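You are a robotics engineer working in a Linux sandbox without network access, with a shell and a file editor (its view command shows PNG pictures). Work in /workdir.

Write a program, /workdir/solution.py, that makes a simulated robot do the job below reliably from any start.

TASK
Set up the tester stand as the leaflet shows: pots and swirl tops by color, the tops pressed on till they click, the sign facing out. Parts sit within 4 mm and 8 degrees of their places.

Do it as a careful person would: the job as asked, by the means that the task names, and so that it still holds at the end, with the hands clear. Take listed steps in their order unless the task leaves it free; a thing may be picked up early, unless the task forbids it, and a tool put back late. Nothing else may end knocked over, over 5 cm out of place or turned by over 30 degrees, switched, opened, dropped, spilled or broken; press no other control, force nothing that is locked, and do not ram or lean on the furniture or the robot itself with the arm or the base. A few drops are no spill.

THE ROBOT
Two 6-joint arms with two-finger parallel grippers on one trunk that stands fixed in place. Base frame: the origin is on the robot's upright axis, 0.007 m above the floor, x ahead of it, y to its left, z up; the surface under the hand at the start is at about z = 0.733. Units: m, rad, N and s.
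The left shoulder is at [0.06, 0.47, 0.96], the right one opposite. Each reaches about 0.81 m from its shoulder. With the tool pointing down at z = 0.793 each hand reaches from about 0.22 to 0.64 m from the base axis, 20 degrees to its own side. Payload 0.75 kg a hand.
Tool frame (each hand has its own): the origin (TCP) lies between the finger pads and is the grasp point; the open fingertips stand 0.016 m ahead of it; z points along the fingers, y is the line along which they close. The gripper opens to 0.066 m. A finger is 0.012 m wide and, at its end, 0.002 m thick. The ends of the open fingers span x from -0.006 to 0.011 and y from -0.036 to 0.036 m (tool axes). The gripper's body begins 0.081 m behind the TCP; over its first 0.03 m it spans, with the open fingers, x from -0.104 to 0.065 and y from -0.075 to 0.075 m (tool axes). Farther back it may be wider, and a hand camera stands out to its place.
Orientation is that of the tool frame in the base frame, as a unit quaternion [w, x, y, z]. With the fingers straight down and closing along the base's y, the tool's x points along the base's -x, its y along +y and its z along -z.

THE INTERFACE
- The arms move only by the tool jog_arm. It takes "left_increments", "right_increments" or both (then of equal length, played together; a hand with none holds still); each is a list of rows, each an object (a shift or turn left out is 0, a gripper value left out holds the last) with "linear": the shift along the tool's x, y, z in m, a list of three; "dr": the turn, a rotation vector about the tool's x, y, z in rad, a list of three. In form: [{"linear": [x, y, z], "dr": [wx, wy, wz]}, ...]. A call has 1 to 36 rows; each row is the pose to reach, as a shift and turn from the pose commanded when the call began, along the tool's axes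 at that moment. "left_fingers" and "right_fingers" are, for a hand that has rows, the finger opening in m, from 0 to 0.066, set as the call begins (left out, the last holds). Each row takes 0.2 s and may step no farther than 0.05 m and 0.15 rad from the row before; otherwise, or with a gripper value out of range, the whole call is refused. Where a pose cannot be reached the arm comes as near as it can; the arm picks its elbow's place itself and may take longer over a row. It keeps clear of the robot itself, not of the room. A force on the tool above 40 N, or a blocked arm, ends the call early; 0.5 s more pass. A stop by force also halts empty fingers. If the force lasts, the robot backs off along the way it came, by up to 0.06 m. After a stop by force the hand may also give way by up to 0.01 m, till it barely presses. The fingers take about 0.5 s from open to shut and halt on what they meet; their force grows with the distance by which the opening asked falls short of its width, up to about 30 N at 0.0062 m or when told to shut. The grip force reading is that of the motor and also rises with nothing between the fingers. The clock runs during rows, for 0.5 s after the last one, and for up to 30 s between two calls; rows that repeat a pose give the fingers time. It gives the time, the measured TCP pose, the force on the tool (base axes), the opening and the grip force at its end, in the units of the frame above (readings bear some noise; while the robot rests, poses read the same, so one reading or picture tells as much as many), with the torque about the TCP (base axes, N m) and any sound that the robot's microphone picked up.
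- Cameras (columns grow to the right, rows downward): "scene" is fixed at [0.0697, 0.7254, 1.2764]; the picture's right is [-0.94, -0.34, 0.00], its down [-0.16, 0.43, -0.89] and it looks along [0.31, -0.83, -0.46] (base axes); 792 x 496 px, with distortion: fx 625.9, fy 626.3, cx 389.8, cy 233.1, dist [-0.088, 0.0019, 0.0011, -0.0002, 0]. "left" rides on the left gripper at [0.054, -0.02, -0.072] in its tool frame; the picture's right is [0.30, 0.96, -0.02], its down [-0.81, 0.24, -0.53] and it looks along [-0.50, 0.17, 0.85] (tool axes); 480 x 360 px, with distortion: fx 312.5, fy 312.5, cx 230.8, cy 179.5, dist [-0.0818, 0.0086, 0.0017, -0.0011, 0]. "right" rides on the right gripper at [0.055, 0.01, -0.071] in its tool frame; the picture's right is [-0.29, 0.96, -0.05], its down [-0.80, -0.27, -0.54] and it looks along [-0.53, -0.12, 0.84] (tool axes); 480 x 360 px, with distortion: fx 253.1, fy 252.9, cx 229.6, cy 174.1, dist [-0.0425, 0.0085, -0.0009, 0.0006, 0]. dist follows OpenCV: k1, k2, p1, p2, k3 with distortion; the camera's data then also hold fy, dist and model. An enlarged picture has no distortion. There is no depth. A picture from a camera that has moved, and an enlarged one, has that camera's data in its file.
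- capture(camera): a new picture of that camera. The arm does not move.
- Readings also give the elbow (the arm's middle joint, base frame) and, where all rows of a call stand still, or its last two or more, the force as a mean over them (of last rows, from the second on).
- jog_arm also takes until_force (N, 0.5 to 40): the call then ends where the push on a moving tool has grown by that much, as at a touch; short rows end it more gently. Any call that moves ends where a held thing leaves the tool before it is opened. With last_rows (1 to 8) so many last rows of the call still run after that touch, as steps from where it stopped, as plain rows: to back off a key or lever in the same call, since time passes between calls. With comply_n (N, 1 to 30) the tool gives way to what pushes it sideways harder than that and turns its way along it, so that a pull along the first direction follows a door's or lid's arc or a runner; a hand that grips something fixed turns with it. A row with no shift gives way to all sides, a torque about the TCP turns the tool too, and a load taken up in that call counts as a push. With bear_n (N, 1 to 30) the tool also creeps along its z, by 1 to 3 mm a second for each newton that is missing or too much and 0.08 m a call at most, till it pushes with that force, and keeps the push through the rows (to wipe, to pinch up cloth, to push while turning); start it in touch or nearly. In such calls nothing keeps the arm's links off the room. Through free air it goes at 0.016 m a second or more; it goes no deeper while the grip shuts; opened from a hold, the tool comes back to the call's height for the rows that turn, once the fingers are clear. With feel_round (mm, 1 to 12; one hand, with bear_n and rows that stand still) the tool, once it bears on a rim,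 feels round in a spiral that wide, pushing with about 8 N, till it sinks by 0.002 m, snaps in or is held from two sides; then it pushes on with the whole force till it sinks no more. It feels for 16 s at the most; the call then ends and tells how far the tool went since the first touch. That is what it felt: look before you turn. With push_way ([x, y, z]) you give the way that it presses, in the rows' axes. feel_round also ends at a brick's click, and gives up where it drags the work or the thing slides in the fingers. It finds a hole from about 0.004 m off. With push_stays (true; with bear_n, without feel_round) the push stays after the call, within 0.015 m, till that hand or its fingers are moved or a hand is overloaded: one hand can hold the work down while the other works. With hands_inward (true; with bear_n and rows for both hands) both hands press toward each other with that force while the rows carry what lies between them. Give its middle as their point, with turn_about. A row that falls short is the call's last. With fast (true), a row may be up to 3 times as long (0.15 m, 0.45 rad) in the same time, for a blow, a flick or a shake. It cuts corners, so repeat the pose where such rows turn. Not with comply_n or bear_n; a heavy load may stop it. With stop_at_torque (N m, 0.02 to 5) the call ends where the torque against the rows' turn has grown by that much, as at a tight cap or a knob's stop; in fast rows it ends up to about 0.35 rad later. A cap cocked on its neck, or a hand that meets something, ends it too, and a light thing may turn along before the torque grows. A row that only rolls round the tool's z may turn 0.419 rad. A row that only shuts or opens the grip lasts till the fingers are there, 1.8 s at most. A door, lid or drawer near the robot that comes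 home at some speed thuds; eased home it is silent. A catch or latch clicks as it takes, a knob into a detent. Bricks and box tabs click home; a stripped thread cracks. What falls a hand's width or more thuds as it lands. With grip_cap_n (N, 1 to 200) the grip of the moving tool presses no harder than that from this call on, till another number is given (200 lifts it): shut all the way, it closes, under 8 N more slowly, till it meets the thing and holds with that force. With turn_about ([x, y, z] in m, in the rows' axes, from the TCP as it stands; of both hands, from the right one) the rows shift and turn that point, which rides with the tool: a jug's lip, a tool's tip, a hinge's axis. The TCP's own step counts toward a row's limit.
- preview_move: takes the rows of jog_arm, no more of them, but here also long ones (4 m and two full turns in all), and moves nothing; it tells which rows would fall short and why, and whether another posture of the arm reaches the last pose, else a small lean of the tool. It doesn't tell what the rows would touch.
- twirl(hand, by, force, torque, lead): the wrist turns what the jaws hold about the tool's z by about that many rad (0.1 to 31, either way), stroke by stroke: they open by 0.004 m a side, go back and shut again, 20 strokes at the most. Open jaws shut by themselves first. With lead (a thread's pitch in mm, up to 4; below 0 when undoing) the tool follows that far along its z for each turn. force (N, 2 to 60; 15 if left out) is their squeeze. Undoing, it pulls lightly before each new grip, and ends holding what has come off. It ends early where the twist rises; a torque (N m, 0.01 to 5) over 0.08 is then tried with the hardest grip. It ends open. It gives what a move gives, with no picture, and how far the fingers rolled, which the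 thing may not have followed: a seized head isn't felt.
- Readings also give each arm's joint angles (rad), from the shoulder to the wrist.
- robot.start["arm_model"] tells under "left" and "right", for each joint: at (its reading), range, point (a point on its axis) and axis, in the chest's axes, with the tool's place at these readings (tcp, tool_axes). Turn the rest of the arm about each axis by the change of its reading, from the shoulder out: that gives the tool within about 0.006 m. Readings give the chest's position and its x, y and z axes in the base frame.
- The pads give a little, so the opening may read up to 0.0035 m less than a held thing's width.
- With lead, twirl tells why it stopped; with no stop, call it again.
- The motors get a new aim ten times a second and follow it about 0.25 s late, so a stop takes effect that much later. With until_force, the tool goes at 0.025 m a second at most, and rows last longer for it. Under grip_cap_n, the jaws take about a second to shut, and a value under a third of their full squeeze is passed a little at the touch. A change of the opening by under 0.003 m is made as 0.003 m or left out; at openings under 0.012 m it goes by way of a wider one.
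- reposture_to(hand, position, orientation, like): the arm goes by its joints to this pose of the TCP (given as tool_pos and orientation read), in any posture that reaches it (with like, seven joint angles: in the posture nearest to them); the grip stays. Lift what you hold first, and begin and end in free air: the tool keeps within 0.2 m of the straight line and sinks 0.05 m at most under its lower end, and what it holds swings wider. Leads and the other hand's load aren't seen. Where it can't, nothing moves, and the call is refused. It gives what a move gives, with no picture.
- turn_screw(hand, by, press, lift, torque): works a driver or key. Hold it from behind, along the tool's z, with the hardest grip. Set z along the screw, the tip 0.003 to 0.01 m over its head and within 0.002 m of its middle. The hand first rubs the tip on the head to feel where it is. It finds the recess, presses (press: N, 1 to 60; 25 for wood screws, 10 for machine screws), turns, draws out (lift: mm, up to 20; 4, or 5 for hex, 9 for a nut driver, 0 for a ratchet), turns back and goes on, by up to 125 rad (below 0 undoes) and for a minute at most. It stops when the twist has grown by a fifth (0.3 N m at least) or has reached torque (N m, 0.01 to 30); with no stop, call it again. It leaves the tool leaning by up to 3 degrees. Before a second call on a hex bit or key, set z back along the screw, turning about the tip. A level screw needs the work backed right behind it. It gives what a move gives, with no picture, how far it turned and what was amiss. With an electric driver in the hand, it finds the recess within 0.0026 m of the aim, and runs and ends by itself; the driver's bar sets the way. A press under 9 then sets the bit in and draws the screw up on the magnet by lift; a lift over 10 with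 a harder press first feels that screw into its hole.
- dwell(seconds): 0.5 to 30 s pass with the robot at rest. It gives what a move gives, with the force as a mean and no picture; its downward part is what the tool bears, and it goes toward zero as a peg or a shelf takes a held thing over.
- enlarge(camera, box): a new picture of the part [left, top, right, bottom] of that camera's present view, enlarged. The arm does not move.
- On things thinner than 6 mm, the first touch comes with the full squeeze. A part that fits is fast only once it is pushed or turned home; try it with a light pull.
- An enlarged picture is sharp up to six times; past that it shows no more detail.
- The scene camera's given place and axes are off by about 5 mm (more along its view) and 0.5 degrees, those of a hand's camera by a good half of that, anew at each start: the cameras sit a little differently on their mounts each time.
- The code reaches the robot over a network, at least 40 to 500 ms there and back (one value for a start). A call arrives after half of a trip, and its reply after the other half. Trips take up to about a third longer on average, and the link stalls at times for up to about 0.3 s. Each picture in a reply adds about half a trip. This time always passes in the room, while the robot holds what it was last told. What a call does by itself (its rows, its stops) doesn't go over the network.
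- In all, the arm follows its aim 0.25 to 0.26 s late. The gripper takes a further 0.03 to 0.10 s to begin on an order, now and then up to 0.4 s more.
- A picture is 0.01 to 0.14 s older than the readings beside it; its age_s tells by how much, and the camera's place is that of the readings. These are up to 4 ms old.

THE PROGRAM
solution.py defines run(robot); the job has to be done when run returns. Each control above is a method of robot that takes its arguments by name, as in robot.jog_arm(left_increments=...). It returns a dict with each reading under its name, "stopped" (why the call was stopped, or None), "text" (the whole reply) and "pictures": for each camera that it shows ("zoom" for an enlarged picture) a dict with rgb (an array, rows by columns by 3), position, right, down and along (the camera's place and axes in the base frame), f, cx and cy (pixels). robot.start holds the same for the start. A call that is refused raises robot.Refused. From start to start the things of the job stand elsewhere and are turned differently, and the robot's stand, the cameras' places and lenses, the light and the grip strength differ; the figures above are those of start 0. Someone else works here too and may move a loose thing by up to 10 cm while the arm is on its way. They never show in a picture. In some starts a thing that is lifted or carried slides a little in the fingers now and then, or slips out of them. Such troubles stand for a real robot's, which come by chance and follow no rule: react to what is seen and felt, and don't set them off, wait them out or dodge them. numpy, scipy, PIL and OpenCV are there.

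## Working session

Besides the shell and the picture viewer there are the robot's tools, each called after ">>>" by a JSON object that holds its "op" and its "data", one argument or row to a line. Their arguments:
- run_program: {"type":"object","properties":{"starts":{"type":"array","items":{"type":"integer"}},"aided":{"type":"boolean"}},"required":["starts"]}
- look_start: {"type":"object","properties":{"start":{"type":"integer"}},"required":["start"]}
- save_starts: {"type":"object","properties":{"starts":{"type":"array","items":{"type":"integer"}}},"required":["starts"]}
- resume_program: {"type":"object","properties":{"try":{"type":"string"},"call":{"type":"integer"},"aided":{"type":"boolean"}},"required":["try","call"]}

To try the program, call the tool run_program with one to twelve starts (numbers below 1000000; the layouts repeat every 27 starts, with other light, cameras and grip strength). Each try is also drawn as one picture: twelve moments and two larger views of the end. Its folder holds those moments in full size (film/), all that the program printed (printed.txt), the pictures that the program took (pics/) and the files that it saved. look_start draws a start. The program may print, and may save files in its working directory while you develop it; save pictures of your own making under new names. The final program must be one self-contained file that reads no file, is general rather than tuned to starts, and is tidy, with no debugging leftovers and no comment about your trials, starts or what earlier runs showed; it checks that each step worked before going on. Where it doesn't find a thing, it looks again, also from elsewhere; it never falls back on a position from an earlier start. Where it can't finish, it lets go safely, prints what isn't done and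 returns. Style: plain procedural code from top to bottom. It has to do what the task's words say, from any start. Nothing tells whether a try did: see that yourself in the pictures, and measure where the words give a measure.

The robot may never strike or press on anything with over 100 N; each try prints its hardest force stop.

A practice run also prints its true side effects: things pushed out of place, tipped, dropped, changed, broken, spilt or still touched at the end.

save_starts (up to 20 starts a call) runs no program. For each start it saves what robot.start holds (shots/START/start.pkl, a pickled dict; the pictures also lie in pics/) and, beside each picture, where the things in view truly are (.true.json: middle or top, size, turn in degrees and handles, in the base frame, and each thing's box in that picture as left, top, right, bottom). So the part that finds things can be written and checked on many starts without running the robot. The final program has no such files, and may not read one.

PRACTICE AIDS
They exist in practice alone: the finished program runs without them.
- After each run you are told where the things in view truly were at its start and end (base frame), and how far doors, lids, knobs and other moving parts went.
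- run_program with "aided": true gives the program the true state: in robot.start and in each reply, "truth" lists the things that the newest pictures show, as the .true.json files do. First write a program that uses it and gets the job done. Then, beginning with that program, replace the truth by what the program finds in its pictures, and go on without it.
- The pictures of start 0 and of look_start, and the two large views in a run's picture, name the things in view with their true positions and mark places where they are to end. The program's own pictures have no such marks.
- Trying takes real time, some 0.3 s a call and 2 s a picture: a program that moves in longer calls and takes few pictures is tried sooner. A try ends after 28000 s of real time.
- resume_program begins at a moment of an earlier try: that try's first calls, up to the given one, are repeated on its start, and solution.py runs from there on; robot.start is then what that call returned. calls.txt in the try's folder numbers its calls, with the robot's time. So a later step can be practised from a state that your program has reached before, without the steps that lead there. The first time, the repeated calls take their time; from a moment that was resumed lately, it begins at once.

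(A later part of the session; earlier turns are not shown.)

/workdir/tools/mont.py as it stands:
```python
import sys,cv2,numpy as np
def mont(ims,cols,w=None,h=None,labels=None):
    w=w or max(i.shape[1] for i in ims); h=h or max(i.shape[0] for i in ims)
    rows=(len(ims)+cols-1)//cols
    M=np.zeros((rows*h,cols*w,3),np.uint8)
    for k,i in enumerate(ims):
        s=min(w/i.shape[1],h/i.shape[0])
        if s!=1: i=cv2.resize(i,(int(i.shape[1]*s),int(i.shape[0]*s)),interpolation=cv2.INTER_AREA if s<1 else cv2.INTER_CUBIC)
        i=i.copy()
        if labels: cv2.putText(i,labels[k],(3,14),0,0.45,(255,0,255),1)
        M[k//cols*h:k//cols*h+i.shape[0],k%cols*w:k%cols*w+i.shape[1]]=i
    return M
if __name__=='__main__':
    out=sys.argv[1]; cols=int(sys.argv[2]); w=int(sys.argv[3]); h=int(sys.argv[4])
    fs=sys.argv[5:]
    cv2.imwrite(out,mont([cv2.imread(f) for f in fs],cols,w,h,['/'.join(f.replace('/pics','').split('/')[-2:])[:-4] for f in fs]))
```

```bash
cd /workdir && cat src/h_parts.py src/k_run.py src/j_stand.py
```

```text
# ---------------------------------------------------------------- pots and tops

GRIP_HEIGHT = {"pot": 15.5, "top": 7.5}
LEANS = np.radians([-135, -90, -45, -35, 0, 10, 20, 28, 36, 45, 55, 90, 135])  # between the tool and the part's axis
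HANDLING = 4  # the cost of taking a thing up once more
ON_RIM = np.radians(38)
CONE_WIDTH, CONE_HEIGHT = 16.5, 24.5  # where fingers that are this far apart meet a top's swirl, in mm


def gape():
    """The opening that passes a pot or a top."""
    return scaled(2 * RADIUS) + 0.012


def grasp(hand, name, foot, axes, lean):
    """The least troublesome way to hold the part at this pose with this lean: cost, pinch point, tool axes."""
    p = foot + scaled(GRIP_HEIGHT[kind(name)]) * axes[:, 2]
    way, tilt = heading(axes[:, 2]), np.arccos(np.clip(axes[2, 2], -1, 1))
    first = heading(p - arms[hand]["shoulder"]) - way if tilt < 0.3 else 0
    R = about(2, way) @ about(1, tilt) @ leaning(first + np.arange(24) * np.pi / 12, lean)
    R = R[(np.abs(R[:, 2, 1]) < 0.2) & (R[:, 2, 2] < -0.5)]
    if not len(R):
        return NEVER, p, EYE
    points = obstacles(name)
    points = points[(norm((points - p)[:, :2]) > scaled(25)) | (points[:, 2] > p[2] + scaled(1))]
    cost = trouble(hand, p, R, gape(), points) + 2 * (R[:, 2, 2] + 1)
    return cost.min(), p, R[cost.argmin()]


def table_spots():
    """Places on the table, between the things that were found on it."""
    spots = grid(np.arange(0.2, 0.7, 0.03), np.arange(-0.33, 0.34, 0.03), value("table"))
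    return spots[[cv2.pointPolygonTest(world["field"], tuple(spot[:2].tolist()), False) > 0 for spot in spots]]


def free_spots(name):
    spots = table_spots()
    room = np.minimum(norm(spots[:, None, :2] - obstacles(name)[:, :2]).min(axis=1), 0.08)
    chosen = []
    for index in np.argsort(0.1 * np.abs(spots[:, 1]) - room):
        if room[index] > 0.045 and all(norm(spots[index] - spot) > 0.05 for spot in chosen):
            chosen.append(spots[index])
    return chosen[:30]


def ways_to_rest(name, spot):
    """The part's poses at the spot: upright, and for one that has fallen over also on its side, or on its rim,
    from which it drops upright."""
    holder = things[name]["on"]
    fallen = abs(lean_in(holder)) > 1.05 if holder in HANDS else pose(name)[1][2, 2] < 0.7
    away = about(2, heading(spot - arms[nearer_hand(spot)]["shoulder"]))
    tilted = [about(1, -TOPPLED[kind(name)]), about(0, TOPPLED[kind(name)]), about(1, ON_RIM)]
    return [resting(name, spot, away @ R) for R in [EYE] + tilted * bool(fallen)]


def near_side(name):
    """The pose to reach for: the part's own, or a little short of it if it stands at the end of the arm's reach."""
    foot, axes = pose(name)
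    hand = nearer_hand(foot)
    out = about(2, heading(foot - arms[hand]["shoulder"]))
    feet = foot - np.outer(np.arange(16) * MM, out[:, 0])
    costs = strain(hand, feet + out @ scaled([2, 0, GRIP_HEIGHT[kind(name)]]), out @ leaning(0, np.radians(55)))
    return feet[np.argmax(costs < NEVER)], axes


def plan(name):
    """The hand and lean to take the part with, and where to set it down: None for its seat, or a pose on the
    table from which it can go on, in the other hand or the right way up."""
    present = [(hand, lean_in(hand)) for hand in HANDS if arms[hand]["holds"] == name]
    holds = present + list(itertools.product(HANDS, LEANS))
    places = [near_side(name), seat(name)]
    costs = [[grasp(hand, name, *place, lean)[0] for hand, lean in holds] for place in places]
    if present:
        costs[0] = [0] + [NEVER] * (len(holds) - 1)
    if np.add(*costs).min() > np.min(costs, axis=1).sum() + HANDLING:
        places += [place for spot in free_spots(name) for place in ways_to_rest(name, spot)]
        costs += [[grasp(hand, name, *place, lean)[0] for hand, lean in holds] for place in places[2:]]
    costs = np.array(costs)
    hops = (costs[:, None] + costs).min(axis=2) + HANDLING
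    to_go = np.where(np.arange(len(places)) == 1, 0, NEVER)
    for _ in range(3):
        to_go = np.minimum(to_go, (hops + to_go).min(axis=1))
    goal = 1 + np.argmin((hops[0] + to_go)[1:])
    log("plan", name, holds[np.argmin(costs[0] + costs[goal])], goal, places[goal][0], costs[[0, goal], np.argmin(costs[0] + costs[goal])], to_go[0])  # DEBUG
    if to_go[0] >= NEVER:
        raise Setback(f"there is no way to bring the {name} to its place")
    return *holds[np.argmin(costs[0] + costs[goal])], places[goal] if goal > 1 else None


def in_hand(hand):
    """The held thing's foot and axes, seen from the pinch point in the tool's axes."""
    (p, R), (foot, axes) = tool(hand), pose(arms[hand]["holds"])
    return R.T @ (foot - p), R.T @ axes


def lean_in(hand):
    """The lean with which the part is held; the nearest of the usual ones, if that is close."""
    axis = in_hand(hand)[1][:, 2]
    lean = np.arctan2(-axis[0], -axis[2])
    return next((usual for usual in LEANS if abs(usual - lean) < 0.06), lean)


def has_hold(hand, name):
    opening = arms[hand]["opening"]
    return 0.8 * MM < opening < 18 * MM if name == "sign" else abs(opening - scaled(2 * RADIUS) + 2 * MM) < 6 * MM


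def pick(hand, name, lean):
    park(OTHER[hand])
    _, p, R = grasp(hand, name, *near_side(name), lean)
    travel(hand, p + 0.042 * UP, R, gape())
    for height, tolerance in ((0.018, 2 * MM), (0, 1.2 * MM)):
        look(snap(hand), name)
        planned, p = p, near_side(name)[0] + scaled(GRIP_HEIGHT[kind(name)]) * pose(name)[1][:, 2]
        if norm(p - planned) > 0.008:
            raise Setback(f"the {name} has been moved")
        servo(hand, p + height * UP, R, tolerance, tolerance + height / 6)
    if norm(tool(hand)[0] - p) > 0.004:
        raise Setback(f"the fingers did not get round the {name}")
    grip(hand, 0)
    if not has_hold(hand, name):
        lose(name)
        raise Setback(f"the fingers missed the {name}")
    (p, R), (foot, axes) = tool(hand), pose(name)
    off_centre = (foot + scaled(GRIP_HEIGHT[kind(name)]) * axes[:, 2] - p) @ R[:, 1]
    put(name, hand, foot - off_centre * R[:, 1], axes, leeway([4, 0.5, 4], [3, 12, 3]), leeway([0.7, 0.4, 0.7], 1.5))
    arms[hand]["holds"] = name
    rise(hand, 0.04)
    look(snap(hand))


def carrying(hand, foot, axes, R):
    """The tool pose, near the axes R, that holds the part at this foot and along these axes' z."""
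    offset, held = in_hand(hand)
    R = rot(np.cross(R @ held[:, 2], axes[:, 2])) @ R
    return foot - R @ offset, R


def hover(hand, foot, axes):
    """Brings the held part a little over this pose; gives the tool's axes."""
    cost, _, R = grasp(hand, arms[hand]["holds"], foot, axes, lean_in(hand))
    if cost >= NEVER:
        raise Setback(f"the {arms[hand]['holds']} can't be set down as it is held")
    p, R = carrying(hand, foot, axes, R)
    park(OTHER[hand])
    travel(hand, p + 0.03 * UP, R)
    return R


def let_go(hand, opening):
    arms[hand]["holds"] = None
    bear(hand, joints(hand), 0 * UP)
    grip(hand, opening)


def step_back(hand):
    p, R = tool(hand)
    follow(hand, route(hand, [(p + 0.03 * UP, R), (p + 0.04 * UP - 0.025 * R[:, 2], R)], 0.012))


def set_aside(hand, name, foot, axes):
    R = hover(hand, foot, axes)
    look(snap(hand))
    p, R = carrying(hand, foot, axes, R)
    servo(hand, p + MM * UP, R, 4 * MM, tries=6)
    if tool(hand)[0][2] > p[2] + 0.007:
        world["clutter"] = np.vstack([world["clutter"], foot])
        raise Setback(f"the {name} did not come down on the table")
    on_table(name, *(resting(name, np.r_[foot[:2], value("table")], EYE) if axes[2, 2] > 0.7 else pose(name)))
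    let_go(hand, gape())
    step_back(hand)
    look(snap(hand), name)


def put_down(hand):
    """Sets what the hand holds on a clear place of the table."""
    name = arms[hand]["holds"]
    spots = free_spots(name)
    park(OTHER[hand])
    if name == "sign":
        spot = min(spots[:10], key=lambda spot: abs(norm((spot - arms[hand]["shoulder"])[:2]) - 0.55))
        R = leaning(heading(spot - arms[hand]["shoulder"]), 0.8) @ about(2, np.pi / 2)
        lowest = min((solid(name) - tool(hand)[0]) @ tool(hand)[1] @ R[2])
        travel(hand, spot + (0.06 - lowest) * UP, R)
        move(hand, spot - lowest * UP, R, 0.005)
        lose(name)
        let_go(hand, WIDE)
        step_back(hand)
    else:
        places = [place for spot in spots for place in ways_to_rest(name, spot)]
        set_aside(hand, name, *min(places, key=lambda place: grasp(hand, name, *place, lean_in(hand))[0]))


def press(hand, name, p, R, most, give):
    """Pushes straight down, harder and harder, till the top clicks or the fingers slide down it."""
    arm, sideways = arms[hand], np.zeros(3)
    for force in range(9, most + 9, 3):
        here, axes = tool(hand)
        if name in world["clicked"] or norm(arm["force"]) > most or here[2] < p[2] - give:
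            break
        step = joint_step(hand, joints(hand), (p - here) * [1, 1, 0], rotvec(R @ axes.T))
        bear(hand, joints(hand) + step, sideways - force * UP)
        sideways += arm["force"] * [0.5, 0.5, 0]
        log("press", force, np.round((tool(hand)[0] - p) @ about(2, heading(-R[:, 0])) * 1000, 1), arm["force"], arm["opening"], round(np.degrees(np.arcsin(-R[2, 0]))))  # DEBUG


def on_stand(name):
    put(name, "stand", *seat(name), leeway(3, 6), leeway([0.7, 0.7, 0.4], 0.7))


def set_in(hand, name):
    """Sets a pot into its ring, or a top on to its pot and presses it as hard as the grip allows."""
    below = [name.replace("top", "pot")] * (name in TOPS)
    R = hover(hand, *seat(name))
    view = snap(hand)
    look(view, "stand", *[pot for pot in below if in_view(view, pot)])
    foot, axes = seat(name)
    for pot in below:
        foot[:2] = (pose(pot)[0] + scaled(SHOULDER) * pose(pot)[1][:, 2])[:2]
    p, level = carrying(hand, foot, axes, R)
    if norm((p - tool(hand)[0])[:2]) > 0.012 or norm(rotvec(level @ R.T)) > 0.12:
        raise Setback(f"the {name} or the stand has shifted")
    rim = scaled(4.3 if below else 7)
    for _ in range(3):
        servo(hand, p + (rim + 3 * MM) * UP, level, 0.8 * MM)
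        servo(hand, p + 0.3 * rim * UP, level, 2.5 * MM, tries=3, sink=5 * MM)
        doubt("stand", leeway([0.3, 0.3, 0], [0, 0, 0.1]))
        if tool(hand)[0][2] < p[2] + 0.72 * rim:
            break
    else:
        raise Setback(f"the {name} catches on the rim")
    on_stand(name)
    arms[hand]["holds"] = None
    if below:
        press(hand, name, p, level, 15, 1.6 * MM)
    let_go(hand, gape() - 0.002)
    step_back(hand)
    check_seats([name], [snap(hand)])


def press_home(name):
    """Presses a top that stands on its pot by its swirl, which the fingers cannot slide past."""
    (cost, p, R), hand = min(((grasp(hand, name, *seat(name), lean), hand) for hand in HANDS for lean in LEANS),
                             key=lambda option: option[0][0])
    park(OTHER[hand])
    travel(hand, p + 0.05 * UP, R, gape())
    look(snap(hand), "stand", name)
    if norm((pose(name)[0] - p)[:2]) > 0.008:
        raise Setback("the stand has been moved")
    corner = R @ [np.clip(-13 * R[2, 0], -6.5, 6.5), 0, 2] * MM  # the fingertips' lowest
    p = pose(name)[0] + scaled(CONE_HEIGHT) * UP - corner
    grip(hand, scaled(CONE_WIDTH))
    servo(hand, p + 0.014 * UP, R, 2 * MM, 4 * MM, tries=6)
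    servo(hand, p + 0.006 * UP, R, 1.2 * MM, 2 * MM, tries=6)
    servo(hand, p + MM * UP, R, 2.5 * MM, tries=1)
    doubt("stand", leeway([0.3, 0.3, 0], [0, 0, 0.1]))
    press(hand, name, p, R, 29, 0.007)
    let_go(hand, gape())
    step_back(hand)
    check_seats([name], [snap(hand)])
    if name not in world["clicked"]:
        raise Setback(f"the {name} did not click")


def advance_part(name):
    """Moves the part once, to its seat or to a place on the way."""
    hand, lean, aside = plan(name)
    if not arms[hand]["holds"]:
        pick(hand, name, lean)
        if lean_in(hand) != lean:
            aside = plan(name)[2]
    if aside:
        set_aside(hand, name, *aside)
    else:
        set_in(hand, name)


# ---------------------------------------------------------------- the job

def recover():
    """Notes what the hands have lost and brings them into free air."""
    for hand, arm in arms.items():
        if arm["holds"] and not has_hold(hand, arm["holds"]):
            lose(arm["holds"])
            arm["holds"] = None
        if tool(hand)[0][2] < value("table") + (0.17 if arm["holds"] else 0.235):
            bear(hand, joints(hand), 0 * UP)
            if not arm["holds"] and arm["opening"] < gape() - 0.003:
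                grip(hand, min(gape(), arm["opening"] + 0.02))
            rise(hand, 0.04)
        if not arm["in_step"]:
            fall_in_step(hand)


def is_done(name):
    return is_seated(name) and (name not in TOPS or name in world["clicked"])


def next_part(setbacks):
    """The part to work on, in the leaflet's order: pots, tops, sign. Far rings come first, so that the hand need
    not reach over full ones, but parts that give trouble wait."""
    for step in (POTS, TOPS, ["sign"]):
        left = [name for name in step if not is_done(name)]
        if left:
            held = [arm["holds"] for arm in arms.values()]
            return min(left, key=lambda name: (setbacks.count(name) // 4, name not in held,
                                               remoteness(name) > FAR, -remoteness(name)))
    return None


def work_on(name, failures):
    """Does the next thing that brings the part toward its seat."""
    for hand, arm in arms.items():
        if arm["holds"] in POTS + TOPS and (arm["holds"] != name or failures % 4 == 3):
            put_down(hand)
    if name in world["lost"]:
        search(name)
    elif name == "sign":
        advance_sign()
    elif is_seated(name):
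        press_home(name)
    elif remoteness(name) > FAR + 0.005 * (failures + world["drags"]):
        world["drags"] += 1
        drag_stand()
    else:
        advance_part(name)


def do_the_job(troubles):
    setbacks, shaken, name = [], True, None
    for _ in range(100):
        try:
            if shaken:
                recover()
            shaken = False
            if "stand" not in things:
                take_stock(world.pop("first views", []) + sweep(0.02 * (len(setbacks) % 3)))
            if "stand" in world["lost"]:
                search("stand")
            name = next_part(setbacks)
            if name is None:
                check_seats(TOPS + ["sign"])
                return True
            work_on(name, setbacks.count(name))
        except troubles as setback:
            print("Setback:", setback)
            log("SETBACK", name, setback)  # DEBUG
            setbacks.append(name)
            shaken = True
            if setbacks.count(name) >= 10:
                break
    return False


def clear_hands(troubles):
    """Sets down what is still held and takes both hands away from the work."""
    for attempt in range(4):
        try:
            if attempt:
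                recover()
            for hand in HANDS:
                if arms[hand]["holds"]:
                    put_down(hand)
                park(hand)
            return
        except troubles as setback:
            print("Setback:", setback)


def run(robot):
    set_up(robot)
    world["first views"] = [develop(hand, robot.start["pictures"][hand]) for hand in HANDS]
    troubles = Setback, robot.Refused
    done = do_the_job(troubles)
    clear_hands(troubles)
    missing = [name for name in PARTS if not is_done(name)] or ["the last check"]
    print("The tester stand is set up." if done else "Not done: " + ", ".join(missing))


# ---------------------------------------------------------------- the stand

ASTRIDE = 0.028  # the opening that passes the slot's walls


def remoteness(name, stand=None):
    return min(norm((seat(name, stand)[0] - arm["shoulder"])[:2]) for arm in arms.values())


def plan_drag():
    """The hand, the place on the slot's walls, the tool's axes and the pull that bring the rings nearest,
    while the stand keeps clear of other things and close to where it was."""
    (foot, axes), (home, home_axes) = pose("stand"), world["home"]
    others, options = obstacles("stand", *filter(is_seated, PARTS)), []
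    R = axes @ leaning(*grid([0, np.pi], np.radians([-50, -35, -18, 0, 18, 35, 50])).T)
    for hand, along in itertools.product(HANDS, (-50, -25, 0, 25, 50)):
        place = scaled([along, SLOT_Y, SLOT_TOP - 8])
        costs, lever = trouble(hand, foot + axes @ place, R, ASTRIDE, obstacles(), 0.005), axes @ place * [1, 1, 0]
        for way, length in grid(np.arange(16) * np.pi / 8, [0.015, 0.025, 0.035, 0.043]):
            pull = length * about(2, way)[:, 0]
            turn = rot(np.cross(lever, pull) / (lever @ lever + scaled(100) ** 2))  # it trails behind the fingers
            there = foot + lever + pull - turn @ lever, turn @ axes
            room = (np.abs((others - there[0]) @ there[1])[:, :2] - scaled([150, 55])).max(axis=1).min(initial=1)
            near = norm([there[0], foot + pull] - home).max() < 0.045 and there[1][:, 0] @ home_axes[:, 0] > np.cos(np.radians(20))
            if near and room > 0.015 and costs.min() < 10 and not arms[hand]["holds"]:
                worst = max(FAR - 0.02, *(remoteness(name, there) for name in POTS))
                options.append((worst + 0.1 * length + 0.002 * costs.min(), hand, place, R[costs.argmin()], pull))
    if not options:
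        raise Setback("the stand is out of reach and can't be drawn nearer")
    log("plan drag", min(options, key=lambda option: option[0]))  # DEBUG
    return min(options, key=lambda option: option[0])[1:]


def drag_stand():
    if norm(pose("stand")[0] - world["home"][0]) > 0.05:
        world["home"] = pose("stand")
    hand, place, R, pull = plan_drag()
    planned = pose("stand")[0] + pose("stand")[1] @ place
    park(OTHER[hand])
    travel(hand, planned + 0.04 * UP, R, ASTRIDE)
    look(snap(hand), "stand")
    p = pose("stand")[0] + pose("stand")[1] @ place
    if norm(p - planned) > 0.008:
        raise Setback("the stand has been moved")
    servo(hand, p + 0.018 * UP, R, 2 * MM, 5 * MM, tries=5)
    servo(hand, p, R, 2 * MM)
    grip(hand, 0)
    if arms[hand]["opening"] < 0.006:
        raise Setback("the fingers missed the stand")
    for share in np.linspace(0, 1, int(norm(pull) / 0.008) + 2)[1:]:
        servo(hand, p + share * pull, R, 3 * MM, 3 * MM, tries=3)
    lose("stand")
    let_go(hand, ASTRIDE)
    step_back(hand)
```

```bash
cd /workdir && sed -n 1,400p runs/032_start63/moves.txt | awk '$1>=199 && $1<=216' | cut -c1-170; ls runs/032_start63/pics | awk -F_ '$1>=198 && $1<=226' | grep png | tr '\n' ' '; cat tools/lk2.py | head -30
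```

```text
200 293.7 left [ 310.3  441.  1007.9] [  2. -17.   1.   1.   1.   0.] [ 2.6 -0.1  0.3] 0.0464 0.1 [-0.12 -0.14  1.85  0.    1.43 -0.11]
201 298.5 right [ 700.3 -106.4  799.3] [-10.  -5. -16.   8.  -2.  -6.] [-4.3 -1.5  4. ] 0.0467 0.2 [ 0.59  1.3   0.68 -0.91  0.35  1.07]
203 299.7 right [ 701.2 -108.4  787.1] [ -8. -10. -14.  13.  -3.  -9.] [-2.6 -2.1  1.4] 0.0467 0.0 [ 0.59  1.32  0.67 -0.92  0.35  1.09]
204 300.6 right [ 701.6 -110.6  772.6] [ -5. -14. -10. -19.  -3.  16.] [-5.  -3.3  1.8] 0.0467 0.1 [ 0.59  1.35  0.65 -0.9   0.34  1.08]
206 301.8 right [ 700.5 -109.8  759.2] [ -5. -12. -16.  -8.   0.   8.] [-4.8 -3.2  2.7] 0.0467 0.0 [ 0.59  1.38  0.64 -0.91  0.33  1.08]
207 302.5 right [ 701.9 -111.4  753.4] [ -5. -15. -13.  -1.  -1.   7.] [-3.9 -3.4  2.1] 0.0467 0.1 [ 0.59  1.4   0.62 -0.93  0.34  1.09]
208 303.7 right [ 703.2 -111.9  755.7] [  3. -37.  -7. -14.  -6.   9.] [-1.6 -1.3 -0.8] 0.0467 0.0 [ 0.59  1.4   0.61 -0.92  0.34  1.1 ]
209 304.6 right [ 704.1 -112.2  756.5] [  6. -30.   0.  14.  -2. -12.] [ 1.9  0.7 -1.4] 0.0467 0.1 [ 0.59  1.4   0.61 -0.95  0.34  1.12]
210 305.6 right [ 703.4 -112.3  755.9] [  7. -44.   5. -10.  -6.   8.] [ 3.2  2.4 -2.3] 0.0467 0.1 [ 0.59  1.4   0.62 -0.95  0.34  1.12]
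211 306.6 right [ 702.  -111.5  754. ] [  7. -31.   1.  -6.  -5.   0.] [ 2.7  2.  -1.9] 0.0467 0.1 [ 0.59  1.4   0.62 -0.95  0.34  1.13]
212 307.9 right [ 701.7 -111.8  753.5] [  1. -23.  -9.  -5.  -2.   5.] [-1.3 -0.1  1.5] 0.0338 31.0 [ 0.59  1.4   0.62 -0.95  0.34  1.12]
213 309.7 right [ 701.2 -113.6  789. ] [  0. -46.  -3.  15.  -1. -22.] [ 4.1  3.8 -2.6] 0.0338 31.8 [ 0.59  1.31  0.67 -0.86  0.37  1.03]
215 313.9 right [516.8  96.1 829.5] [  1. -11.  -6.  10.   2.  -8.] [-0.5 -0.8  1.5] 0.0338 31.3 [ 0.82  1.2   0.77  0.87  0.35 -1.04]
200_left.png 211_left.png 214_left.png # lk2.py cols zoom run:call,call names(comma, or tops/pots) [-p]: re-run study offline with given wanted names
exec(open('/workdir/tools/off.py').read())
ims=[];lab=[]
A=[a for a in sys.argv[3:] if a!='-p']
for a,w in zip(A[::2],A[1::2]):
    d,cs=a.split(':'); L={l['call']:l for l in looks('runs/'+d.replace('_','_start'))}
    W=sum(([n.replace('_',' ')] if n not in('tops','pots') else TOPS if n=='tops' else POTS for n in w.split(',')),[])
    for c in cs.split(','):
        l=L[int(c)]; v=restore(l)
        N={n:len(outline(v,n,np.ones(6,bool))[0]) for n in W if n in things}
        seen=study(v,W); print(d,c,*[f"{err(n)} {n in seen} {v['notes'][n]['score']:.2f} n{N[n]}/{len(v['notes'][n].get('miss',[]))} chi{v['notes'][n].get('chi',-1):.0f};" for n in N],sep='\n   ')
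        ims.append(overlay(v,float(sys.argv[2]),'-p' in sys.argv)); lab.append(d+' '+c)
cv2.imwrite('tmp/m.png',mont(ims,int(sys.argv[1]),labels=lab))
```

```bash
cd /workdir && cat tools/off.py | head -60; cat src/z_debug.py
```

```text
import sys,glob,pickle,copy,time; sys.path.insert(0,'/workdir/tools')
from mont import mont
exec(compile(''.join(open(f).read() for f in sorted(glob.glob('/workdir/src/[a-z]_*.py'))),'/workdir/solution.py','exec'))
VERB=[0]
def log(*a):
    if VERB[0]: print(*a)
def looks(d):
    L=[]
    with open(d+'/looks.pkl','rb') as f:
        while True:
            try: L.append(pickle.load(f))
            except EOFError: return L
class Rob: pass
def pic_of(l): return dict(l['picture'],rgb=cv2.imdecode(l['picture']['rgb'],1))
def restore(l):
    for a,k in((arms,'arms'),(things,'things'),(world,'world')): a.clear(); a.update(copy.deepcopy(l[k]))
    DBG['truth']=l['truth']; DBG['calls']=l['call']
    return develop(l['hand'],pic_of(l))
def survey_views(L):
    r=Rob(); r.start=L[0]['start']; set_up(r); V=[develop(h,r.start['pictures'][h]) for h in HANDS]
    for l in L:
        for h in HANDS: arms[h].update(reading=l['arms'][h]['reading'],opening=l['arms'][h]['opening'])
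        V.append(develop(l['hand'],pic_of(l)))
    DBG['truth']={k:dict(t,call=0) for k,t in L[-1]['truth'].items()}; DBG['calls']=0
    return V
def overlay(v,z=2,poly=False):
    im=cv2.resize(np.clip(v['rgb'][...,::-1]*220,0,255).astype(np.uint8),None,fx=z,fy=z,interpolation=cv2.INTER_CUBIC)
    P=lambda a:tuple(np.round((a+.5)*z-.5).astype(int).tolist())
    if poly:
        for e in draw(v)[0][1:]:
            for pl in e['polygons']: cv2.polylines(im,[np.int32(np.round((pl+.5)*z-.5))],True,(255,255,0),1)
    for n,d in v.get('notes',{}).items():
        if 'pixels' in d:
            for p,nn,m,f,s in zip(d['pixels'],d['normals'],d['miss'],d['found'],d['sigma']):
                cv2.circle(im,P(p),1,(255,0,255) if f and abs(m)<1.3*s else (0,0,0),-1)
                if f: cv2.line(im,P(p),P(p+m*nn),(255,0,255))
            cv2.putText(im,f"{d['score']:.2f} {d.get('chi',-1):.0f}",P(d['pixels'].max(0)),0,.4,(0,0,160))
    return im
# DEBUG-BEGIN
import copy, pickle, time
DBG = {"out": None, "t": 0, "views": [], "truth": {}, "calls": 0, "n": 0}
np.set_printoptions(linewidth=200, suppress=True, precision=3)


def log(*a):
    if DBG["out"] is None:
        DBG["out"] = open("out.txt", "w")
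    print(f"[{DBG['t']:.0f} #{DBG['calls']}]", *a, file=DBG["out"], flush=True)


def log_play(hand, reply):
    DBG["t"] = reply["t"]
    DBG["calls"] += 1
    extra = {k: v for k, v in reply.items() if not k.startswith(("left_", "right_", "left joints", "right joints", "stops so", "stopped in", "chest", "text", "pictures", "truth")) and v is not None and k != "t"}
    if extra:
        log("EVENT", hand, extra)
    with open("moves.txt", "a") as f:
        print(DBG["calls"], reply["t"], hand, np.round(tool(hand)[0] * 1000, 1), np.round((arms[hand]["command"] - arms[hand]["reading"]) * 1000), arms[hand]["force"], arms[hand]["opening"], reply[hand + "_grip_force"], np.round(joints(hand), 2), file=f)


def note(view, name, **what):
    view.setdefault("notes", {}).setdefault(name, {}).update(what)


def snap(hand):
    reply = world["robot"].capture(camera=hand)
    DBG["calls"] += 1
    for t in reply.get("truth") or []:
        DBG["truth"][t["name"].replace("tester ", "").replace("swirl ", "")] = dict(t, call=DBG["calls"])
    picture = dict(reply["pictures"][hand])
    picture["rgb"] = cv2.imencode(".png", picture["rgb"])[1]
    with open("looks.pkl", "ab") as f:
        pickle.dump({"call": DBG["calls"], "hand": hand, "picture": picture, "truth": DBG["truth"], "arms": arms, "things": things,
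                     "world": {k: v for k, v in world.items() if k != "robot"}, "start": None if DBG["n"] else world["robot"].start}, f)
    DBG["n"] += 1
    return develop(hand, reply["pictures"][hand])


def err(name):
    t = DBG["truth"].get(name)
    if t is None or name not in things:
        return "-"
    p, R = pose(name)
    c = p + R[:, 2] * scaled({"pot": 12.5, "top": 18, "sign": 52.5, "stand": 22}[kind(name)])
    yaw = f" yaw{(np.degrees(heading(R[:, 0])) - t['yaw'] + 180) % 360 - 180:.1f}" if name in ("sign", "stand") else ""
    return f"{name} err{np.round((c - t['centre']) * 1000, 1).tolist()} tilt {np.degrees(np.arccos(min(1, R[2, 2]))):.1f}/{t['tilt']}{yaw}" + ("" if t["call"] == DBG["calls"] else " (old)")
# DEBUG-END
```

```bash
cd /workdir && cat src/i_sign.py; grep -n "" runs/032_start64/out.txt | grep -v "servo ok" | awk -F'[[ ]' '$2>=430' | cut -c1-200 | head -70
```

```text
# ---------------------------------------------------------------- the sign

SLIT = 0.032  # the opening that passes the sign
FLAT = 3.5 * MM  # the opening below which it lies flat to the pads
RAILS = 16  # how deep it stands in its holder, in mm
# A hold on the sign: the hand, the place along the top edge in mm, the lean in the sign's plane, the way round.
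HOLDS = list(itertools.product(HANDS, (-42, 0, 42), np.radians([-65, -50, -35, -18, 0, 18, 35, 50, 65]), (0, np.pi)))
TILTS = np.radians(np.arange(0, 45, 2))  # out of the sign's plane; it lies to the pads once it is lifted


def sign_grasp(hold, foot, axes, tilt=0):
    """The tool's pose. Tilted fingers take less of the sign; else they would lever it hard against its rails."""
    _, along, lean, way = hold
    place = [along, 0, SIGN_HEIGHT - np.interp(tilt, [0.05, 0.1, 0.2], [24, 17, 13 - 1.5 * world["pulls"]])]
    return foot + axes @ scaled(place), axes @ about(0, tilt) @ about(1, np.pi + lean) @ about(2, way)


def hold_costs(foot, axes, tilt=0):
    """How troublesome each of the holds is with the sign at this pose."""
    costs = []
    for hand in HANDS:
        p, R = map(np.array, zip(*(sign_grasp(hold, foot, axes, tilt) for hold in HOLDS if hold[0] == hand)))
        costs += list(trouble(hand, p, R, SLIT, obstacles("sign"), 0.02) + 0.3 * strain(hand, p + 0.025 * UP * (tilt == 0), R))
    askew = np.array([abs(along) / 42 + lean ** 2 for _, along, lean, _ in HOLDS])
    return costs + 10 * tilt * askew + (max(tilt - 0.05, 0) / 0.085) ** 2


def meetings():
    """For each two holds: how troublesome it is to pass the sign from one to the other, and the best pose for it."""
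    poses = [(np.r_[x, y, value("table") + 0.125], about(2, turn))
             for x, y, turn in grid([0.31, 0.38], [-0.06, 0, 0.06], [-np.pi / 2, np.pi / 2])]
    costs, leftward = np.transpose([hold_costs(*each) for each in poses]), np.array([axes[1, 0] for _, axes in poses])
    p, R = map(np.array, zip(*(sign_grasp(hold, 2 * UP, EYE) for hold in HOLDS)))
    pairs = np.full((len(HOLDS), len(HOLDS), len(poses)), NEVER)
    for first, (hand, along, _, _) in enumerate(HOLDS):
        apart = SIDE[hand] * np.array([(along - other[1]) * (other[0] != hand) for other in HOLDS])
        for second, gap in zip(np.flatnonzero(apart), clearance(p[apart != 0], R[apart != 0], 0, gripper(p[first], R[first]))):
            if gap > 0.015:
                pairs[first, second] = costs[first] + costs[second] + 0.1 / gap + NEVER * (apart[second] * leftward < 0)
    return pairs.min(axis=2) + HANDLING, [[poses[index] for index in row] for row in pairs.argmin(axis=2)]


def plan_sign():
    """The tilt to take the sign with, and each hold that it is to be in, with the pose to bring it to."""
    holder = things["sign"]["on"]
    takes = np.array([[0 if hold == arms[holder]["hold"] else NEVER for hold in HOLDS]] if holder in HANDS else
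                     [hold_costs(*pose("sign"), tilt) for tilt in TILTS])
    to_go = hold_costs(*seat("sign")) + [abs(along) / 100 + lean ** 2 for _, along, lean, _ in HOLDS]
    chains = [[(hold, None)] for hold in HOLDS]
    if (takes + to_go).min() > takes.min() + to_go.min() + HANDLING:
        passes, poses = meetings()
        for _ in range(3):
            nexts, costs = (passes + to_go).argmin(axis=1), (passes + to_go).min(axis=1)
            chains = [[(HOLDS[now], poses[now][then])] + chains[then] if costs[now] < to_go[now] else chains[now]
                      for now, then in enumerate(nexts)]
            to_go = np.minimum(to_go, costs)
    tilt, first = np.unravel_index(np.argmin(takes + to_go), takes.shape)
    log("plan sign", round(np.degrees(TILTS[tilt])), [(h[0], h[1], round(np.degrees(h[2])), round(h[3])) for h, _ in chains[first]], f"take {takes[tilt, first]:.1f} rest {to_go[first]:.1f}")  # DEBUG
    if takes[tilt, first] + to_go[first] >= NEVER:
        raise Setback("there is no way to bring the sign to its slot")
    return TILTS[tilt], chains[first]


def draw_out(hand, p, foot, axes):
    """Pulls the sign up out of its holder, harder while it sticks. Tilted fingers hold it askew, and it would jump
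    in them as it comes free; so on the way it is tipped toward them as far as the rails allow."""
    arm, rails = arms[hand], foot + scaled(RAILS) * UP
    first, R = tool(hand)
    force, last, askew = 3, -0.003, max(np.arcsin(R[:, 2] @ axes[:, 1]) - 0.05, 0)
    for _ in range(16):
        here, now = tool(hand)
        risen = norm(np.cross(here - rails, axes[:, 0])) - norm(np.cross(first - rails, axes[:, 0]))
        log("pull", np.round([force, risen * 1000], 1), np.round((here - p) @ axes * 1000, 1), arm["force"], arm["opening"], np.round(np.degrees(np.arcsin(now[:, 2] @ axes[:, 1]))))  # DEBUG
        if risen > scaled(RAILS + 6) and arm["opening"] < FLAT:
            return True
        force, last = max(force + 360 * (last + 0.003 - risen), 0), risen
        if force > 12:
            break
        tip = min(0.8 * MM / max(scaled(RAILS) - risen, 2 * MM), askew / 1.4) * axes[:, 0]
        goal = rails + rot(tip) @ (p - rails + (first[2] - p[2] + risen + 0.003) * UP + (arm["opening"] / 2 - MM) * axes[:, 1])
        step = joint_step(hand, joints(hand), goal - here, rotvec(rot(-0.4 * tip) @ R @ now.T), 0.015)
        bear(hand, joints(hand) + step, force * UP + 3 * axes[:, 1] * (arm["opening"] > FLAT))
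    return False


def lay_in(hand, foot, axes):
    put("sign", hand, foot, axes, leeway([8, 1, 8], [1, 8, 1]), leeway([5, 0.8, 5], [0.5, 4, 0.5]))


def close_on_sign(hold, tilt=0):
    hand, turn = hold[0], sign_grasp(hold, 0, EYE)[1]
    grip(hand, 0)
    if not has_hold(hand, "sign"):
        raise Setback("the fingers missed the sign")
    axes = tool(hand)[1] @ turn.T
    lay_in(hand, tool(hand)[0] - sign_grasp(hold, 0, axes, tilt)[0], axes)
    arms[hand].update(holds="sign", hold=hold)


def face_sign(hand, foot, axes, turn=0):
    return aim(hand, foot + 0.04 * UP, 0.28, turn + facing(hand, foot, axes), 10)


def take_sign(hold, tilt):
    """Takes the sign from where it stands, or from the other hand."""
    hand, giver = hold[0], things["sign"]["on"]
    if giver not in HANDS:
        park(OTHER[hand])
    p, R = sign_grasp(hold, *pose("sign"), tilt)
    back = pose("sign")[1] @ [0.7 * np.sin(hold[2]), 0, 1]
    travel(hand, p + 0.045 * back, R, SLIT)
    servo(hand, p + 0.026 * back, R, 4 * MM, 7 * MM, tries=4)
    servo(hand, p, R, 2 * MM, 1.8 * MM)
    if norm(tool(hand)[0] - p) > 0.006:
        raise Setback("the fingers did not get round the sign")
    standing, points = pose("sign"), solid("sign")
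    close_on_sign(hold, tilt)
    ridden_up = tool(hand)[0][2] > p[2] + 0.004 and arms[hand]["opening"] > FLAT
    if giver in HANDS:
        let_go(giver, SLIT)
        step_back(giver)
    elif not ridden_up and draw_out(hand, p, *standing):
        world["clutter"] = np.vstack([world["clutter"], points[points[:, 2] < value("table") + scaled(DECK)]])  # the holder
        move(hand, p + 0.055 * UP - 0.12 * tilt * standing[1][:, 1], tool(hand)[1])
    else:
        world["pulls"] = (world["pulls"] + 1) % 4
        move(hand, p, R, 0.004)
        on_table("sign", *standing)
        let_go(hand, SLIT)
        raise Setback("the sign sticks")


def held_well(hand):
    offset, held = in_hand(hand)
    return -offset @ held[:, 2] < scaled(SIGN_HEIGHT - 16)


def take_deeper(hand):
    """Stands the sign on the nearest clear place of the table, and slides the fingers farther down it."""
    hold, axes, others = arms[hand]["hold"], pose("sign")[1], obstacles()
    stances = [(spot, about(2, heading(axes[:, 0]) + turn)) for spot in table_spots() for turn in np.linspace(-1, 1, 5)]
    rooms = KDTree(others[:, :2]).query([(foot + scaled(SOLIDS["sign"][::10]) @ R.T)[:, :2] for foot, R in stances])[0]
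    p, R = map(np.array, zip(*(sign_grasp(hold, *stance) for stance in stances)))
    cost = (trouble(hand, p, R, SLIT, others, 0.02) + 2000 * np.maximum(0.03 - rooms.min(axis=1), 0)
            + 30 * norm(p - tool(hand)[0]) + 2 * norm(rotvec(R @ tool(hand)[1].T)))
    p, R = p[cost.argmin()], R[cost.argmin()]
    log("deeper", cost.min(), p, tool(hand)[0])  # DEBUG
    travel(hand, p + 0.045 * UP, R)
    move(hand, p + 0.005 * UP, R, 0.006)
    log("deeper", np.round((tool(hand)[0] - p) * 1000, 1), arms[hand]["force"])  # DEBUG
    p[:2] = tool(hand)[0][:2]
    play(hand, np.array([commanded(hand)] * 4), 0.007)
    log("deeper", np.round((tool(hand)[0] - p) * 1000, 1), arms[hand]["force"], arms[hand]["opening"])  # DEBUG
    servo(hand, p, R, 6 * MM, 2.5 * MM, tries=5)
    close_on_sign(hold)
    rise(hand, 0.03)


def measure_hold(hand, view):
    """Finds how the sign lies in the fingers, also if it has swung round in them."""
    (p, R), (foot, axes) = tool(hand), pose("sign")
    for swing in rot(np.outer(np.radians([15, -15, 30, -30, 45, -45, 60, -60, 0]), R[:, 1])):
        if "sign" in study(view, ["sign"]):
            return True
        lay_in(hand, p + swing @ (foot - p), swing @ axes)
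    return False


def gauge_sign(hand):
    """Shows the print to the other hand's camera, and notes which of the holds the hand has."""
    other, p = OTHER[hand], np.r_[0.36, 0.1 * SIDE[hand], value("table") + 0.25]
    R = about(2, heading(p - arms[other]["shoulder"]) + 0.35 * SIDE[other] - np.pi / 2) @ about(0, -0.5)
    park(other)
    travel(hand, p, R @ leaning(arms[hand]["hold"][3], 0))
    middle = solid("sign").mean(axis=0)
    seen = [measure_hold(hand, aim(other, middle, 0.24, turn * SIDE[other], 10)) for turn in (-5, 40)]
    log("pinch on sign", seen, -in_hand(hand)[0] @ in_hand(hand)[1] / scaled(1), np.degrees(lean_in(hand)), err("sign"))  # DEBUG
    if not any(seen):
        raise Setback("the sign is not seen in the fingers")
    park(other)
    p, R = tool(hand)
    grasps = {hold: sign_grasp(hold, *pose("sign")) for hold in HOLDS if hold[0] == hand}
    arms[hand]["hold"] = min(grasps, key=lambda hold: norm(grasps[hold][0] - p) + norm(rotvec(grasps[hold][1].T @ R)))


def holding_sign(hand, foot, axes):
    """The tool pose that holds the sign at this pose."""
    offset, held = in_hand(hand)
    return foot - axes @ held.T @ offset, axes @ held.T


def slot_in(hand):
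    depth = scaled(SLOT_TOP - DECK)
    p, R = holding_sign(hand, *seat("sign"))
    travel(hand, p + (depth + 0.018) * UP, R)
    look(face_sign(OTHER[hand], *seat("sign")), "stand")
    look(snap(hand))
    (p, R), (offset, held) = holding_sign(hand, *seat("sign")), in_hand(hand)
    if norm((p - tool(hand)[0])[:2]) > 0.015 or norm(rotvec(R.T @ tool(hand)[1])) > 0.12:
        raise Setback("the sign or the stand has shifted")
    corners = offset + np.outer([-0.5, 0.5], scaled(SIGN_WIDTH) * held[:, 0])
    servo(hand, p + (depth + 0.004) * UP, R, marks=corners)
    servo(hand, p, R, 2 * MM, tries=7, sink=6 * MM, marks=corners)
    if tool(hand)[0][2] > p[2] + depth / 2:
        raise Setback("the sign did not go into its slot")
    on_stand("sign")
    let_go(hand, SLIT)
    step_back(hand)


def advance_sign():
    """Moves the sign once: out of its holder, deeper into the fingers, into the other hand or into its slot."""
    holder = things["sign"]["on"]
    if holder not in HANDS:
        hand = nearer_hand(pose("sign")[0])
        park(OTHER[hand])
        for turn in (-20, 20):
            look(face_sign(hand, *pose("sign"), turn), "sign")
    elif held_well(holder):
        gauge_sign(holder)
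    tilt, [(hold, meeting), *later] = plan_sign()
    if holder not in HANDS:
        take_sign(hold, tilt)
    elif not held_well(holder):
        take_deeper(holder)
    elif meeting:
        travel(holder, *holding_sign(holder, *meeting))
        take_sign(later[0][0], 0)
    else:
        slot_in(holder)


128:[433 #275] servo FAILED 3 [-0.6 -0.  -2.5] turn [-0.  -0.   0.1] F [-1.2 -1.3  7.2]
130:[438 #280] servo FAILED 3 [-1.3 -0.9 -2.2] turn [-0.3  0.2  0.1] F [ 0.1 -0.9 10.6]
133:[442 #283] press 9 [ 0.8 -0.1 -0.5] [ 0.4 -0.6 16.1] 0.0322 -1
134:[448 #287] check True orange top err[4.7, -2.9, -0.6] tilt 0.1/0 True 0.89 off[ 0.1  0.4 -0. ];
135:[450 #289] look stand err[3.8, -2.9, 0.6] tilt 0.0/0 yaw-0.4 True 0.93 chi0; orange top err[5.0, -2.8, -0.7] tilt 0.1/0 True 0.88 chi1; []
139:[456 #294] press 9 [-0.  -0.7 -0.4] [ 0.1 -0.9 11.4] 0.0177 0
140:[458 #295] press 12 [ 0.3 -1.2 -1.9] [ 0.2  1.9 15. ] 0.0182 0
141:[459 #296] EVENT right {'heard': 'snap'}
142:[459 #296] press 15 [ 0.  -0.6 -2.9] [ 1.4  0.1 16.9] 0.0185 0
143:[465 #300] check True orange top err[4.0, -3.0, 1.3] tilt 0.1/0 True 0.89 off[ 0.3  0.5 -0.1];
144:[465 #300] plan red top ('right', np.float64(0.0)) 1 [ 0.315 -0.053  0.789] [0.007 0.068] 4.0751515700663825
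145:[469 #302] look red top err[0.3, -4.0, 0.7] tilt 0.0/0 True 0.84 chi4; []
147:[472 #305] look red top err[0.3, -4.0, 0.7] tilt 0.0/0 True 0.86 chi0; []
149:[478 #310] look red top err[-0.2, -3.9, 0.9] tilt 0.5/0 True 0.88 chi1; []
150:[484 #312] look stand err[3.9, -3.0, 0.7] tilt 0.0/0 yaw-0.4 True 0.92 chi1; red top err[4.2, -2.7, -0.5] tilt 0.7/0 True 0.83 chi1; []
153:[490 #317] press 9 [-0.4 -0.4 -0.8] [0.1 1.1 9.6] 0.0322 -1
154:[491 #318] press 12 [-0.1 -0.1 -1.2] [ 0.5 -1.5 16.6] 0.0322 -1
155:[493 #319] EVENT right {'heard': 'snap'}
156:[496 #322] check True red top err[3.9, -2.0, 1.3] tilt 0.1/0 True 0.81 off[-0.9 -0.1 -0.2];
157:[501 #324] look sign err[1.2, -6.2, -0.3] tilt 0.7/0 yaw-0.0 True 0.87 chi4; []
158:[504 #326] look sign err[1.2, -5.9, -0.1] tilt 0.6/0 yaw-0.1 True 0.87 chi8; []
159:[504 #326] plan sign 2 [('right', 0, -18, 3)] take 0.3 rest 0.7
162:[513 #331] pull [3. 0.] [-0.6 -1.2  0.3] [5.1 1.9 3. ] 0.0018 1.0
163:[515 #332] pull [3.  5.3] [ 0.5 -0.7  5.6] [ 4.1  1.2 -3.8] 0.0018 2.0
164:[515 #333] pull [2.2 8.2] [ 1.  -0.7  8.6] [ 2.2  0.5 -1.6] 0.0018 2.0
165:[516 #334] pull [ 2.2 11. ] [ 1.5 -1.9 11.3] [-2.4  0.1 -3.1] 0.0018 1.0
166:[517 #335] pull [ 2.3 12.7] [ 1.5 -1.8 13. ] [-1.8 -0.7 -2.3] 0.0018 1.0
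167:[518 #336] pull [ 2.7 16.8] [ 1.2 -1.  17.1] [-2.1 -0.4 -1.8] 0.0018 1.0
168:[519 #337] pull [ 2.4 20.4] [ 1.3 -0.  20.8] [-0.5  0.5 -2.3] 0.0018 2.0
169:[520 #338] pull [ 2.1 25.2] [ 1.3  0.3 25.5] [ 2.6  0.2 -1.9] 0.0018 2.0
170:[534 #344] pinch on sign [True, True] [-1.02  -1.428 79.59 ] -18.085678999745216 sign err[3.1, -3.7, -0.0] tilt 33.3/33 yaw-0.0
171:[539 #345] plan sign 0 [('right', 0, -18, 3)] take 0.0 rest 0.7
172:[551 #347] EVENT left {'left hand out of reach, approached as far as the arm can': 'row 28 (row 28: the arm would meet the other arm; short by 0.028 m and 0.017 rad)'}
173:[551 #347] SETBACK sign the left arm was stopped: out of reach
174:[558 #352] EVENT right {'right hand out of reach, approached as far as the arm can': 'row 2 (row 2: the arm would meet the other arm; short by 0.005 m and 0.0 rad)'}
175:[558 #352] SETBACK sign the right arm was stopped: out of reach
176:[559 #353] EVENT right {'right hand out of reach, approached as far as the arm can': 'row 1 (row 1: the arm would meet the other arm; short by 0.005 m and 0.017 rad)'}
177:[559 #353] SETBACK sign the right arm was stopped: out of reach
178:[559 #354] EVENT right {'right hand out of reach, approached as far as the arm can': 'row 1 (row 1: the arm would meet the other arm; short by 0.006 m and 0.017 rad)'}
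179:[559 #354] SETBACK sign the right arm was stopped: out of reach
180:[560 #355] EVENT right {'right hand out of reach, approached as far as the arm can': 'row 1 (row 1: the arm would meet the other arm; short by 0.005 m and 0.017 rad)'}
181:[560 #355] SETBACK sign the right arm was stopped: out of reach
182:[561 #356] EVENT right {'right hand out of reach, approached as far as the arm can': 'row 1 (row 1: the arm would meet the other arm; short by 0.005 m and 0.017 rad)'}
183:[561 #356] SETBACK sign the right arm was stopped: out of reach
184:[562 #357] EVENT right {'right hand out of reach, approached as far as the arm can': 'row 1 (row 1: the arm would meet the other arm; short by 0.005 m and 0.017 rad)'}
185:[562 #357] SETBACK sign the right arm was stopped: out of reach
186:[563 #358] EVENT right {'right hand out of reach, approached as far as the arm can': 'row 1 (row 1: the arm would meet the other arm; short by 0.006 m and 0.017 rad)'}
187:[563 #358] SETBACK sign the right arm was stopped: out of reach
188:[564 #359] EVENT right {'right hand out of reach, approached as far as the arm can': 'row 1 (row 1: the arm would meet the other arm; short by 0.005 m and 0.017 rad)'}
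189:[564 #359] SETBACK sign the right arm was stopped: out of reach
190:[565 #360] EVENT right {'right hand out of reach, approached as far as the arm can': 'row 1 (row 1: the arm would meet the other arm; short by 0.006 m and 0.017 rad)'}
191:[565 #360] SETBACK sign the right arm was stopped: out of reach
```

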